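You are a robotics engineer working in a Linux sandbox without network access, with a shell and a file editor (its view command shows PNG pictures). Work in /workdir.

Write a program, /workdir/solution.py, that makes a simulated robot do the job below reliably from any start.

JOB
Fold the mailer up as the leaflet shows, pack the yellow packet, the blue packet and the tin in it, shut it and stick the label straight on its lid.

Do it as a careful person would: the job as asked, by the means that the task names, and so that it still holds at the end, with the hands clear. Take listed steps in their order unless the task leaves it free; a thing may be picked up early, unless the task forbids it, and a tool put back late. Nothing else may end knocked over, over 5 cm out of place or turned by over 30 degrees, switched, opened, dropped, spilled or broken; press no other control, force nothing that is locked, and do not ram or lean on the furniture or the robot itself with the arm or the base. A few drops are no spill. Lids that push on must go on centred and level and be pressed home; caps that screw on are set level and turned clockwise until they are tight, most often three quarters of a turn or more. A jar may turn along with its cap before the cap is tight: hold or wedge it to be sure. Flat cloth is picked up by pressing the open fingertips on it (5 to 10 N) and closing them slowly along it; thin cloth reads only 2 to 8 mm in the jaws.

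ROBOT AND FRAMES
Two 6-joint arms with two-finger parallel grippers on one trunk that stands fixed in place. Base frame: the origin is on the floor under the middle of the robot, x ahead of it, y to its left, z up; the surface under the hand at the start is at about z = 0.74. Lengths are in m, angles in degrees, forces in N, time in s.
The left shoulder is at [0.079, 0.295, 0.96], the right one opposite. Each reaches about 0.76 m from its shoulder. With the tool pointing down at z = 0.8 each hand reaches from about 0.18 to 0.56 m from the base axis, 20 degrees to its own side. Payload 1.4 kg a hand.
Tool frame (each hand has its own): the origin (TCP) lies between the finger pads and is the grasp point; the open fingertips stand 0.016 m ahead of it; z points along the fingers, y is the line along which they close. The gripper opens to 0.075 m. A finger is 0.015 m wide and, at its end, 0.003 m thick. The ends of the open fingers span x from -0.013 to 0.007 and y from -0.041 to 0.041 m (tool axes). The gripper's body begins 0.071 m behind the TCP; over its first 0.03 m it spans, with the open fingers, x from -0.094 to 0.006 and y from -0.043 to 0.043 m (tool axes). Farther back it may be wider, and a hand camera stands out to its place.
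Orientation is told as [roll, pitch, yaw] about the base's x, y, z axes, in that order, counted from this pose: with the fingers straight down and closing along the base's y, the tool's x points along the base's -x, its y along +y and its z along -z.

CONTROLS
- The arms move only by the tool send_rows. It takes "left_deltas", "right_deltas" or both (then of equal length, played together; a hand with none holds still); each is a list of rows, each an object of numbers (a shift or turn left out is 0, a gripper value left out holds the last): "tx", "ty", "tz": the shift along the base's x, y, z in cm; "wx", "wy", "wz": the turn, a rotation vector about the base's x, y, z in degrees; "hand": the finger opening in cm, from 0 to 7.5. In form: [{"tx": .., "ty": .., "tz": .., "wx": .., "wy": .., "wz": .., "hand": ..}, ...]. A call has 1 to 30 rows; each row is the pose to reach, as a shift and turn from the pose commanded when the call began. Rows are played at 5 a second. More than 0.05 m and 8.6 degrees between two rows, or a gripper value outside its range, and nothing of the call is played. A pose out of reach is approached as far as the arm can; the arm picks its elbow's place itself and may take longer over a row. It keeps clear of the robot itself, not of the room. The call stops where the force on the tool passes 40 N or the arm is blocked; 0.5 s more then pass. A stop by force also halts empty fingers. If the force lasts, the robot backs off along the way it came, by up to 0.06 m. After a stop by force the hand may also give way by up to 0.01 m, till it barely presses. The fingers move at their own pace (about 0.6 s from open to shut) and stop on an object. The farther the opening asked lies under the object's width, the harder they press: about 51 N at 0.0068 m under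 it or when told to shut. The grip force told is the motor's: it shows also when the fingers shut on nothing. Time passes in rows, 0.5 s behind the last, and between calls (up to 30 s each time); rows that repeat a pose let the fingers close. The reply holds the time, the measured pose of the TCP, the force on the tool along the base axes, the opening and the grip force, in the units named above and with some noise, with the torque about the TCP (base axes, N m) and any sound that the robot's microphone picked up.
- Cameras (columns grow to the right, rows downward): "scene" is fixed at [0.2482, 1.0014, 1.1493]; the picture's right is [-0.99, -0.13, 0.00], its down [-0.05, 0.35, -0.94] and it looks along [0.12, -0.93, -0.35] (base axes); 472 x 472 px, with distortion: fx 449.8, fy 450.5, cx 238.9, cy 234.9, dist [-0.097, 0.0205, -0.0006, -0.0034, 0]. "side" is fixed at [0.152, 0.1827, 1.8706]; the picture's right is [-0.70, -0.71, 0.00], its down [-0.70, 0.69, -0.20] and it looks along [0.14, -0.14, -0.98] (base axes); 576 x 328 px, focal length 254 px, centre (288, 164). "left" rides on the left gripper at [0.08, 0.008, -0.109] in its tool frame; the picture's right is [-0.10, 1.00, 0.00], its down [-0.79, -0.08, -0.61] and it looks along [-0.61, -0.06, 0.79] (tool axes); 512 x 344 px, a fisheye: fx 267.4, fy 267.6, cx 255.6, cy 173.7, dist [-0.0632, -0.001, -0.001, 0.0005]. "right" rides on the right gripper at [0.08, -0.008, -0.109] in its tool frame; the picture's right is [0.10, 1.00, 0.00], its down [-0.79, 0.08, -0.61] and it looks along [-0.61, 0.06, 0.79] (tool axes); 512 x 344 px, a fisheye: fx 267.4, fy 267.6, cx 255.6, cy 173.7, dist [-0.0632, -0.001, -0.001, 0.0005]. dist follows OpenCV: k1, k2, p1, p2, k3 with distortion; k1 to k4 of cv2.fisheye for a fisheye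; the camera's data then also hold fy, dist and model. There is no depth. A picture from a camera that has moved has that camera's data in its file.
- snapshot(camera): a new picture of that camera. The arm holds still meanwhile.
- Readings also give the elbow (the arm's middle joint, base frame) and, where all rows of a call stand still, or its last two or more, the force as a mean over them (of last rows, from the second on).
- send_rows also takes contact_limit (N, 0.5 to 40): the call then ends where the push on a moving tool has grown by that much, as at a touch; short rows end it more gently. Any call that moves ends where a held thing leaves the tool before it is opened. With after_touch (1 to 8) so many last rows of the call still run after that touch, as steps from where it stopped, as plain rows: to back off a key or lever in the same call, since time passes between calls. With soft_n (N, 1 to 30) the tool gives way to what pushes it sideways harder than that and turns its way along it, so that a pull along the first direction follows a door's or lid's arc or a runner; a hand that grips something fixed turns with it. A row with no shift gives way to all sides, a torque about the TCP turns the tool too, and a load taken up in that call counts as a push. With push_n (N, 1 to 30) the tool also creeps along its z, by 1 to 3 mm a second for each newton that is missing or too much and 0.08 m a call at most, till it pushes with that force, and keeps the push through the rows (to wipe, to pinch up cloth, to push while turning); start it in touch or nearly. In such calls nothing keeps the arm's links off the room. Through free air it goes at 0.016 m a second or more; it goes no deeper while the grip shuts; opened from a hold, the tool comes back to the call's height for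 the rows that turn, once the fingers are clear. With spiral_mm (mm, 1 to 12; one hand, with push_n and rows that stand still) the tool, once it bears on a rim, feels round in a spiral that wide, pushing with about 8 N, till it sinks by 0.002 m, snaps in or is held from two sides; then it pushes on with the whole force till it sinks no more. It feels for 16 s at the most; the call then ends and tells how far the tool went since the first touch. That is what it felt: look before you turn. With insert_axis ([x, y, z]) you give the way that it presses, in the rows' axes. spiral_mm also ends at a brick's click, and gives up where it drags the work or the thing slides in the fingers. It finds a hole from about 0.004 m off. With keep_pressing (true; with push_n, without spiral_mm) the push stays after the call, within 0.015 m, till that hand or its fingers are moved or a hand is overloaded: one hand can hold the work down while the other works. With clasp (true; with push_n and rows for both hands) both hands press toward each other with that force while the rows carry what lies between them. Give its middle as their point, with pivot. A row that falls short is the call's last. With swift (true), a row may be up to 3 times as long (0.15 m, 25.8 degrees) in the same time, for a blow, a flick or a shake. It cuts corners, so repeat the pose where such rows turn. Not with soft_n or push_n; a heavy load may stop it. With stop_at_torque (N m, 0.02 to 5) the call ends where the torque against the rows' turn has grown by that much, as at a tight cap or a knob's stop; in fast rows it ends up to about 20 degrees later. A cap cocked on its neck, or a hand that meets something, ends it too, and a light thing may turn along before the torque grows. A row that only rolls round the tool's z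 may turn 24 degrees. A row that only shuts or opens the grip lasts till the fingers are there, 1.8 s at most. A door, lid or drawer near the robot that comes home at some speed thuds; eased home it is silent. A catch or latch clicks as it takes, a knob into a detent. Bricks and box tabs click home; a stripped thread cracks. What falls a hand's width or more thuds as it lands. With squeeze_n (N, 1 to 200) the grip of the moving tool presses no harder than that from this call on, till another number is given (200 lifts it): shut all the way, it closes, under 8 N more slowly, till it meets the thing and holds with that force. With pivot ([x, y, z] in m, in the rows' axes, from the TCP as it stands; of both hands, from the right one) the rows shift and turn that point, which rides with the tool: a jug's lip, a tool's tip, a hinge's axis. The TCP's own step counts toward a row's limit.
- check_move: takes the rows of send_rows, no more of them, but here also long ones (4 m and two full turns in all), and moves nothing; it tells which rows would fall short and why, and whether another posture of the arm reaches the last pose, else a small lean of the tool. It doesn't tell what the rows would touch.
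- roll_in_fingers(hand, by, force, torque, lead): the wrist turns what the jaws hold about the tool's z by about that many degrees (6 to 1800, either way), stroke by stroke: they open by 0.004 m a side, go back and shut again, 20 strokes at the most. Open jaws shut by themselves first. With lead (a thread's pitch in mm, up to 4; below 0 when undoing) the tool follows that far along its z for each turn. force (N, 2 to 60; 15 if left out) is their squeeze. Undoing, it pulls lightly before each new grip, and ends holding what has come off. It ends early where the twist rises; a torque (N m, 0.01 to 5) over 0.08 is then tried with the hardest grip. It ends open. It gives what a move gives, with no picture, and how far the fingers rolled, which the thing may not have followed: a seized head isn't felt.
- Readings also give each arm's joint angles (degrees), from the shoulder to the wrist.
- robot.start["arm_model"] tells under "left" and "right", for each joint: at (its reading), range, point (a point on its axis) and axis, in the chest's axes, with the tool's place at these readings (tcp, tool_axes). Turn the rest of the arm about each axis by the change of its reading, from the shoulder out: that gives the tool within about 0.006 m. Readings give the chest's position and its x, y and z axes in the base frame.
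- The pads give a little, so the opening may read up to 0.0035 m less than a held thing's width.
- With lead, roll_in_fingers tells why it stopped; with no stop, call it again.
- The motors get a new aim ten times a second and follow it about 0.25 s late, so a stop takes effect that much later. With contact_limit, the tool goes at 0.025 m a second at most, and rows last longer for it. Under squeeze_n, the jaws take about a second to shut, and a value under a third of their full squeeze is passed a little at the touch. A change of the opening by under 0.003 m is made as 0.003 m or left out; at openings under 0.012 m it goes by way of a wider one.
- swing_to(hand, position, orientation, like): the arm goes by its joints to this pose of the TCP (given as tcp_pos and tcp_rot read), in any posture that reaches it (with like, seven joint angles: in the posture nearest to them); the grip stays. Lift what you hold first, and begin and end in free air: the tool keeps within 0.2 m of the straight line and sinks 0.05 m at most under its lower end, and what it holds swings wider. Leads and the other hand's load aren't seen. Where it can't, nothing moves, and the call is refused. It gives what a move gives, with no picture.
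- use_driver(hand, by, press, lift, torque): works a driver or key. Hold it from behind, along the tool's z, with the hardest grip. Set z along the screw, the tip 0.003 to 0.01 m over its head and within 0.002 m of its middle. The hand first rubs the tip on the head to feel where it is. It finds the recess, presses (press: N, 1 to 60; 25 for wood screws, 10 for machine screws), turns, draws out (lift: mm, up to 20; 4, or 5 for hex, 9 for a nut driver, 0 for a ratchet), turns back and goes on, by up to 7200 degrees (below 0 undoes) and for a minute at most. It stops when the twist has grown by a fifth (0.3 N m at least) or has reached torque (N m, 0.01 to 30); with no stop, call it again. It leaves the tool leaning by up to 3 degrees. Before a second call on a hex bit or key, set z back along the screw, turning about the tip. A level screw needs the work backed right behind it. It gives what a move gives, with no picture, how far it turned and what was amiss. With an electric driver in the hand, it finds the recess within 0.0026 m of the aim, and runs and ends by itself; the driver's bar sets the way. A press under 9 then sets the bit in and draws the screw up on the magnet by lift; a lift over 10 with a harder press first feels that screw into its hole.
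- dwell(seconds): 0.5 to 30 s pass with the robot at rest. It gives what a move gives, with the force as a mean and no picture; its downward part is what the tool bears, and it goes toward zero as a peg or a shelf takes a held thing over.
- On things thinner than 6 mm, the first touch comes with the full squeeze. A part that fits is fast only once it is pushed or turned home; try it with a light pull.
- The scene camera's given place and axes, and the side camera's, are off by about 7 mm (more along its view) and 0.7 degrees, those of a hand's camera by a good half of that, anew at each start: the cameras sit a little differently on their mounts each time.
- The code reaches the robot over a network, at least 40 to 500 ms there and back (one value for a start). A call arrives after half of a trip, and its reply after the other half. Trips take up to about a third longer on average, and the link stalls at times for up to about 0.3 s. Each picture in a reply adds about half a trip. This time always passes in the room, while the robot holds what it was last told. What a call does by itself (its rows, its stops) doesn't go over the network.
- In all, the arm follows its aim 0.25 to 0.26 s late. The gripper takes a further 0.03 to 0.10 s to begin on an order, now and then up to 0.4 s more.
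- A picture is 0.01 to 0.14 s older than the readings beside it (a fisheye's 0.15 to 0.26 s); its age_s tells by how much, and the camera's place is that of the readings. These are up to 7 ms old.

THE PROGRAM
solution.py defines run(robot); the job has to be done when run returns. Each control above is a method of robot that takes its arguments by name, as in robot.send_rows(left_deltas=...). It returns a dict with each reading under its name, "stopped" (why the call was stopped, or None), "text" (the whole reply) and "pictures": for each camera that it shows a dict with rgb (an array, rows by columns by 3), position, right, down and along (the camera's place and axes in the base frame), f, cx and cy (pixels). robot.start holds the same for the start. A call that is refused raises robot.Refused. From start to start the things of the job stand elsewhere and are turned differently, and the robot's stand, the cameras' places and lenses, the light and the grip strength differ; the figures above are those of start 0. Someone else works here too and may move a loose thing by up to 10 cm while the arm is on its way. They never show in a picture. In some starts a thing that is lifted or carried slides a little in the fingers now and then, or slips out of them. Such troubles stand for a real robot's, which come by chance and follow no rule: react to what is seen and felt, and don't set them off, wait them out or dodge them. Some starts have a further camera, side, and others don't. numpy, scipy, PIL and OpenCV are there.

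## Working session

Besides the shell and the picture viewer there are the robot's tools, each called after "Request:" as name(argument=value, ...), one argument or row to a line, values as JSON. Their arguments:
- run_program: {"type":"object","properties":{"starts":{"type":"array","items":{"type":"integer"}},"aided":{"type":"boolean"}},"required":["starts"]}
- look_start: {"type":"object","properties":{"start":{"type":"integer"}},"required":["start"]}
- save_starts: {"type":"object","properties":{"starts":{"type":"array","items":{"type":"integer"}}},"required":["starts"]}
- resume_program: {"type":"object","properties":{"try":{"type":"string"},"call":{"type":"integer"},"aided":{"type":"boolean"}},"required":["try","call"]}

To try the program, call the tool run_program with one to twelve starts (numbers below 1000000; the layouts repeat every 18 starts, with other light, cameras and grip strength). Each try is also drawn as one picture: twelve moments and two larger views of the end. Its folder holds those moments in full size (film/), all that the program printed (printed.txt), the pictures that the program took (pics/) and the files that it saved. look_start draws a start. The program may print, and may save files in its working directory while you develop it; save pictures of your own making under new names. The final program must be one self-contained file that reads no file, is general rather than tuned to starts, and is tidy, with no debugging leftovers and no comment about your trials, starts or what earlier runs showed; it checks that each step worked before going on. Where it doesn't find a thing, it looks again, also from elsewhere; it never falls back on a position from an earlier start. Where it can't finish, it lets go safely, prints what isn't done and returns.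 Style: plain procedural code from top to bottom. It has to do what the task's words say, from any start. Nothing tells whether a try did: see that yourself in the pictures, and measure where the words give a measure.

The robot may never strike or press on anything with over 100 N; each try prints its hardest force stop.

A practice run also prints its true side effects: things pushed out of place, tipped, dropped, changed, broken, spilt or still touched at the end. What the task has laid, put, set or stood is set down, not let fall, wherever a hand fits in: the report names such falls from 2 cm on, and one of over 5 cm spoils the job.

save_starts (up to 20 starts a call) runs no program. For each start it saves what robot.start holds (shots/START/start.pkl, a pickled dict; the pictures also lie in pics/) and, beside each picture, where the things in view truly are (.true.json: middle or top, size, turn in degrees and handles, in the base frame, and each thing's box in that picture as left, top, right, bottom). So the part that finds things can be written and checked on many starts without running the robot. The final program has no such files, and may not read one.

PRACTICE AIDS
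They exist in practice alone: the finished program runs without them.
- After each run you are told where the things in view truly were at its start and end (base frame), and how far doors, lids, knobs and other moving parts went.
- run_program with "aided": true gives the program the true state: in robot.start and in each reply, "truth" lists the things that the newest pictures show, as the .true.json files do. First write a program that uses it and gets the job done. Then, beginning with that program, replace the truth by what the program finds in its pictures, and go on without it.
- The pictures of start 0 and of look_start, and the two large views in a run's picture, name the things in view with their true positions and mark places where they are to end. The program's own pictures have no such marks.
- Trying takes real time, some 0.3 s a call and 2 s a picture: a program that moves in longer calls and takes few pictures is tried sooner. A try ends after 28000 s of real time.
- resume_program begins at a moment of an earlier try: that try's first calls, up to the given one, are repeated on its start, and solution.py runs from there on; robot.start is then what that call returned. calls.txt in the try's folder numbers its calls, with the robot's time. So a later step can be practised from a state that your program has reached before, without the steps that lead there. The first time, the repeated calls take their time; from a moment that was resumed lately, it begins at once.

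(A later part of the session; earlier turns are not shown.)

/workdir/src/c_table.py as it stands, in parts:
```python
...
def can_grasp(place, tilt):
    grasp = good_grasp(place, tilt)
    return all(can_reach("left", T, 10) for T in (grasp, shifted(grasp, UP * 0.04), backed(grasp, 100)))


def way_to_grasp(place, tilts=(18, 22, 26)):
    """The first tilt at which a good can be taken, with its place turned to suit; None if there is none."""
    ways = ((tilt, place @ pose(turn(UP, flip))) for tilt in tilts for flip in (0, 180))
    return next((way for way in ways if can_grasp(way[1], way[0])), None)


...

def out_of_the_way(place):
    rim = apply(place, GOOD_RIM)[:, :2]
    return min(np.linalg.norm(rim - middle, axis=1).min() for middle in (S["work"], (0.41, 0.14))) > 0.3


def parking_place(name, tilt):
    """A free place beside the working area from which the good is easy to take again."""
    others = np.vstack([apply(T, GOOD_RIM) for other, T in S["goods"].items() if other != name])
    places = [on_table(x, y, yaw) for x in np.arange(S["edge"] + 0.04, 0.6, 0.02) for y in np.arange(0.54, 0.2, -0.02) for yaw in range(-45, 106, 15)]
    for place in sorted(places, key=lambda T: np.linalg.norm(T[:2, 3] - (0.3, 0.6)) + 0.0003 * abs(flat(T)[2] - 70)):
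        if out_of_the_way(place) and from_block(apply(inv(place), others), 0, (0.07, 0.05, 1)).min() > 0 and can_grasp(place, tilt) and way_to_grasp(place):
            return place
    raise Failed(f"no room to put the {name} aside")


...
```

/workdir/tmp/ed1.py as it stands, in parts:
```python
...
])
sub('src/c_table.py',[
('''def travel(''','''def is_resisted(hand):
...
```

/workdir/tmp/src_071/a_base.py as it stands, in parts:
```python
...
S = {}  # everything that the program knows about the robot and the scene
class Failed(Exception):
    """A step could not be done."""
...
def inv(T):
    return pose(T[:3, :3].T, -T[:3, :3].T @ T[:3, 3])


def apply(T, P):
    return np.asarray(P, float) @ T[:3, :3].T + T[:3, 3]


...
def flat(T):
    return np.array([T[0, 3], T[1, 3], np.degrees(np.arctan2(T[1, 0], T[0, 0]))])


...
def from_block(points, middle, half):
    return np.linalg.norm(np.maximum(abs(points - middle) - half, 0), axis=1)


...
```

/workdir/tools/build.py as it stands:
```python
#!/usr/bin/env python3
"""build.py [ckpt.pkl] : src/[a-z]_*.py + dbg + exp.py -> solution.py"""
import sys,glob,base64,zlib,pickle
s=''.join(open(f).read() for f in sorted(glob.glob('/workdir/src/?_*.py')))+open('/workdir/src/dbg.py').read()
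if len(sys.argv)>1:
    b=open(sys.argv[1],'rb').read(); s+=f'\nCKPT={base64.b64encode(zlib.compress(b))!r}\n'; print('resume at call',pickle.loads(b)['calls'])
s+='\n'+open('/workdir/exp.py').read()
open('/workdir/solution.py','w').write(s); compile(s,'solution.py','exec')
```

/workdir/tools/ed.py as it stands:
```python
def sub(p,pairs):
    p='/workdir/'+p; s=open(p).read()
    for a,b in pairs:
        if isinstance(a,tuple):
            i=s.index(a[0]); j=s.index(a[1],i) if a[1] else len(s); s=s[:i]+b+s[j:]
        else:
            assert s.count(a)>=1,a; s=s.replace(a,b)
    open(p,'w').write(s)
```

```bash
cd /workdir; python3 - <<'E'
import sys; sys.path.insert(0,'tools')
from ed import sub
sub('src/c_table.py',[
('''def out_of_the_way(place):''','''def out_of_the_way(place, reach=0.3):'''),
('''(S["work"], (0.41, 0.14))) > 0.3''','''(S["work"], (0.41, 0.14))) > reach'''),
(('''    for place in sorted(places, key=lambda T: np.linalg.norm(T[:2, 3] - (0.3, 0.6))''','''    raise Failed(f"no room'''),
'''    places.sort(key=lambda T: np.linalg.norm(T[:2, 3] - (0.3, 0.6)) + 0.0003 * abs(flat(T)[2] - 70))
    for reach, place in product((0.3, 0.285, 0.27), places):
        if out_of_the_way(place, reach) and from_block(apply(inv(place), others), 0, (0.07, 0.05, 1)).min() > 0:
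            if can_grasp(place, tilt) and way_to_grasp(place):
                return place
'''),
])
E
for s in 132 134 136 137 138 139 140 141; do echo "== $s $(grep -h 'again\|unchanged\|wide\|stop\|LIMIT\|slipped\|hook\|no fit\|!!' runs/071_start$s/log.txt | grep -v 'ear could' | cut -c1-90 | tr '\n' ';')"; grep -h '^CK' runs/071_start$s/log.txt | cut -c4- | tr '\n' ' '; echo; done; grep -v '^!!' runs/071_start132/log.txt | grep -m22 'see\|pick\|set' | cut -c1-70
```

```text
== 132 LIMIT right -15 [ 30.  77.  14.  55.  68. -21.];LIMIT right -15 [ 30.  77.  14.  55.  68. -21.];against r t321 -28,-127,1 e 0,-1,1 F 0,-4,2 w40.6  |438 51 742 1 t0;against r t336 -27,-126,1 e 1,-0,1 F -2,-6,2 w40.6  |438 51 742 1 t0;against l t391 0,298,2 e 0,0,1 F 1,5,1 w40.3 fw=141 lfe=-10 rfe=-10 |442 60 741 2 t0;!! heard: click, click;
calibrate 42 set_out 51 clear_goods 93 turn_blank 124 front 168 fold_long_walls 201 face_robot 213 rears 252 rrolled 270 rside 290 
== 134 #DBG hook yellow packet 32;LIMIT right -16 [ 30.  77.  14.  55.  68. -21.];LIMIT right -16 [ 30.  77.  14.  55.  68. -21.];#DBG slipped;against r t336 -28,-126,1 e 0,-0,1 F -0,-5,2 w40.6  |435 68 742 4 t0;against l t390 -0,295,-1 e -0,-3,0 F 1,4,2 w40.6 fw=140 lfe=-8 rfe=-8 |437 76 741 6 t0;
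calibrate 42 set_out 49 clear_goods 95 turn_blank 138 front 172 fold_long_walls 205 face_robot 217 
== 136 LIMIT right -17 [ 36.  77.  14.  62.  61. -34.];LIMIT right -17 [ 36.  77.  14.  62.  61. -34.];against r t254 -27,-125,0 e 1,1,0 F -2,-5,2 w40.0  |366 44 742 1 t0;against r t266 -27,-125,0 e 1,1,0 F -1,-6,2 w40.0  |366 44 742 1 t0;against l t312 -1,297,0 e -1,-0,0 F -0,4,2 w40.3 fw=142 lfe=-11 rfe=-11 |368 52 741 2 t0;!! heard: click, click;
calibrate 42 set_out 49 clear_goods 89 turn_blank 118 front 162 fold_long_walls 195 face_robot 207 rears 250 rrolled 268 rside 288 
== 137 #DBG hook tin 32;#DBG hook tin 32;#DBG hook blue packet 32;#DBG hook blue packet 32;#DBG hook blue packet 32;LIMIT left -15 [ 17.  77.  14.  62.  61. -33.];LIMIT left -15 [ 17.  77.  14.  62.  61. -33.];against r t444 -29,-125,-1 e -1,1,0 F -2,-5,2 w39.9  |436 50 742 8 t0;against r t461 -28,-125,-1 e -0,1,0 F -4,-6,2 w39.9  |436 50 742 8 t0;against l t522 -1,297,0 e -1,-1,0 F -0,5,2 w40.3 fw=140 lfe=-7 rfe=-7 |436 58 741 9 t0;!! heard: click, click;
calibrate 43 set_out 50 clear_goods 120 turn_blank 163 front 207 fold_long_walls 240 face_robot 252 rears 291 rrolled 309 rside 329 
== 138 against r t238 -30,-125,0 e -2,1,0 F -2,-5,2 w40.0  |383 51 742 8 t0;against l t290 -2,296,1 e -2,-1,0 F 1,5,1 w40.3 fw=142 lfe=-12 rfe=-12 |384 55 741 9 t0;!! heard: click, click;
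calibrate 40 set_out 51 clear_goods 78 turn_blank 107 front 141 fold_long_walls 174 face_robot 186 rears 229 rrolled 247 rside 267 
== 139 #DBG hook tin 32;#DBG hook tin 32;against r t306 -28,-125,-1 e 0,1,0 F -2,-6,2 w39.9  |432 58 742 3 t0;against l t360 0,298,-0 e 0,0,0 F 2,5,1 w40.4 fw=141 lfe=-10 rfe=-10 |434 68 741 5 t0;!! heard: click, click;
calibrate 41 set_out 52 clear_goods 104 turn_blank 120 front 154 fold_long_walls 187 face_robot 199 rears 242 rrolled 260 rside 280 
== 140 #DBG hook tin 32;!! stopped in row 5 (left hand): the held thing left the tool; the commanded pose is now t;#DBG stop [] stopped in row 5 (left hand): the held thing left the tool; the commanded pos;against r t304 -28,-123,1 e -0,3,1 F -1,-4,2 w40.7  |445 59 742 1 t0;against l t350 -0,297,1 e -0,-1,0 F 1,5,2 w40.3 fw=140 lfe=-8 rfe=-8 |447 70 741 3 t0;
calibrate 42 set_out 47 clear_goods 103 turn_blank 133 front 167 fold_long_walls 200 face_robot 212 
== 141 LIMIT right -17 [ 30.  77.  14.  56.  67. -21.];LIMIT right -17 [ 30.  77.  14.  56.  67. -21.];#DBG slipped;against r t360 -28,-124,0 e -0,2,1 F -2,-5,3 w40.7  |426 57 742 2 t0;against r t376 -27,-124,0 e 1,2,1 F -3,-6,2 w40.7  |426 57 742 2 t0;against l t433 -1,295,-2 e -1,-2,0 F 0,4,1 w40.3 fw=141 lfe=-9 rfe=-9 |428 65 741 3 t0;
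calibrate 43 set_out 58 clear_goods 98 turn_blank 146 front 190 fold_long_walls 223 face_robot 235 
see label [  0.515  -0.34  -90.5  ] err 1,3,0.3
see tin [ 0.538  0.153 38.66 ] err -1,-11,0.5
see yellow packet [  0.378   0.322 111.448] err 6,-0,-0.7
see blue packet [ 0.486  0.29  83.157] err -6,-4,-0.0
CK set_out 51
see yellow packet [  0.377   0.318 111.615] err 3,2,-0.6
see blue packet [ 0.484  0.287 82.875] err -3,-5,-0.3
picked l t160 -386,38,3 e 0,-1,-2 F 0,0,0 w44.2  |408 -70 741 -80 t0
set l t172 -608,62,5 e -1,-1,-0 F 0,-0,5 w44.2  |408 -70 741 -80 t0
see yellow packet [ 0.374  0.605 80.538] err -8,-6,0.4
see blue packet [ 0.48   0.295 82.304] err -10,-11,-0.9
see blue packet [ 0.487  0.295 83.157] err -11,-4,-0.0
picked l t192 -345,142,3 e -2,-2,-2 F 0,-0,0 w44.8  |408 -70 741 -80 t
set l t203 -547,50,3 e 1,-3,-2 F 0,0,3 w44.5  |408 -70 741 -80 t0
see tin [ 0.53   0.161 39.352] err 1,-22,1.2
see yellow packet [ 0.374  0.604 80.538] err -7,-6,0.4
see blue packet [ 0.353  0.478 14.931] err 3,-8,-0.2
see tin [ 0.547  0.152 37.875] err -6,-4,-0.3
see blue packet [ 0.362  0.477 11.31 ] err -5,-5,-3.9
see tin [ 0.547  0.152 37.875] err -7,-4,-0.3
picked l t225 -194,177,3 e -2,-0,-2 F -1,-1,0 w45.4  |408 -70 741 -80 
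set l t236 -587,179,4 e -1,-2,-1 F 0,-1,3 w45.4  |408 -70 741 -80 t0
```

```bash
cd /workdir; python3 tools/build.py; rm -rf tmp/src_071; cp -r src tmp/src_072
```

```text
(no output)
```

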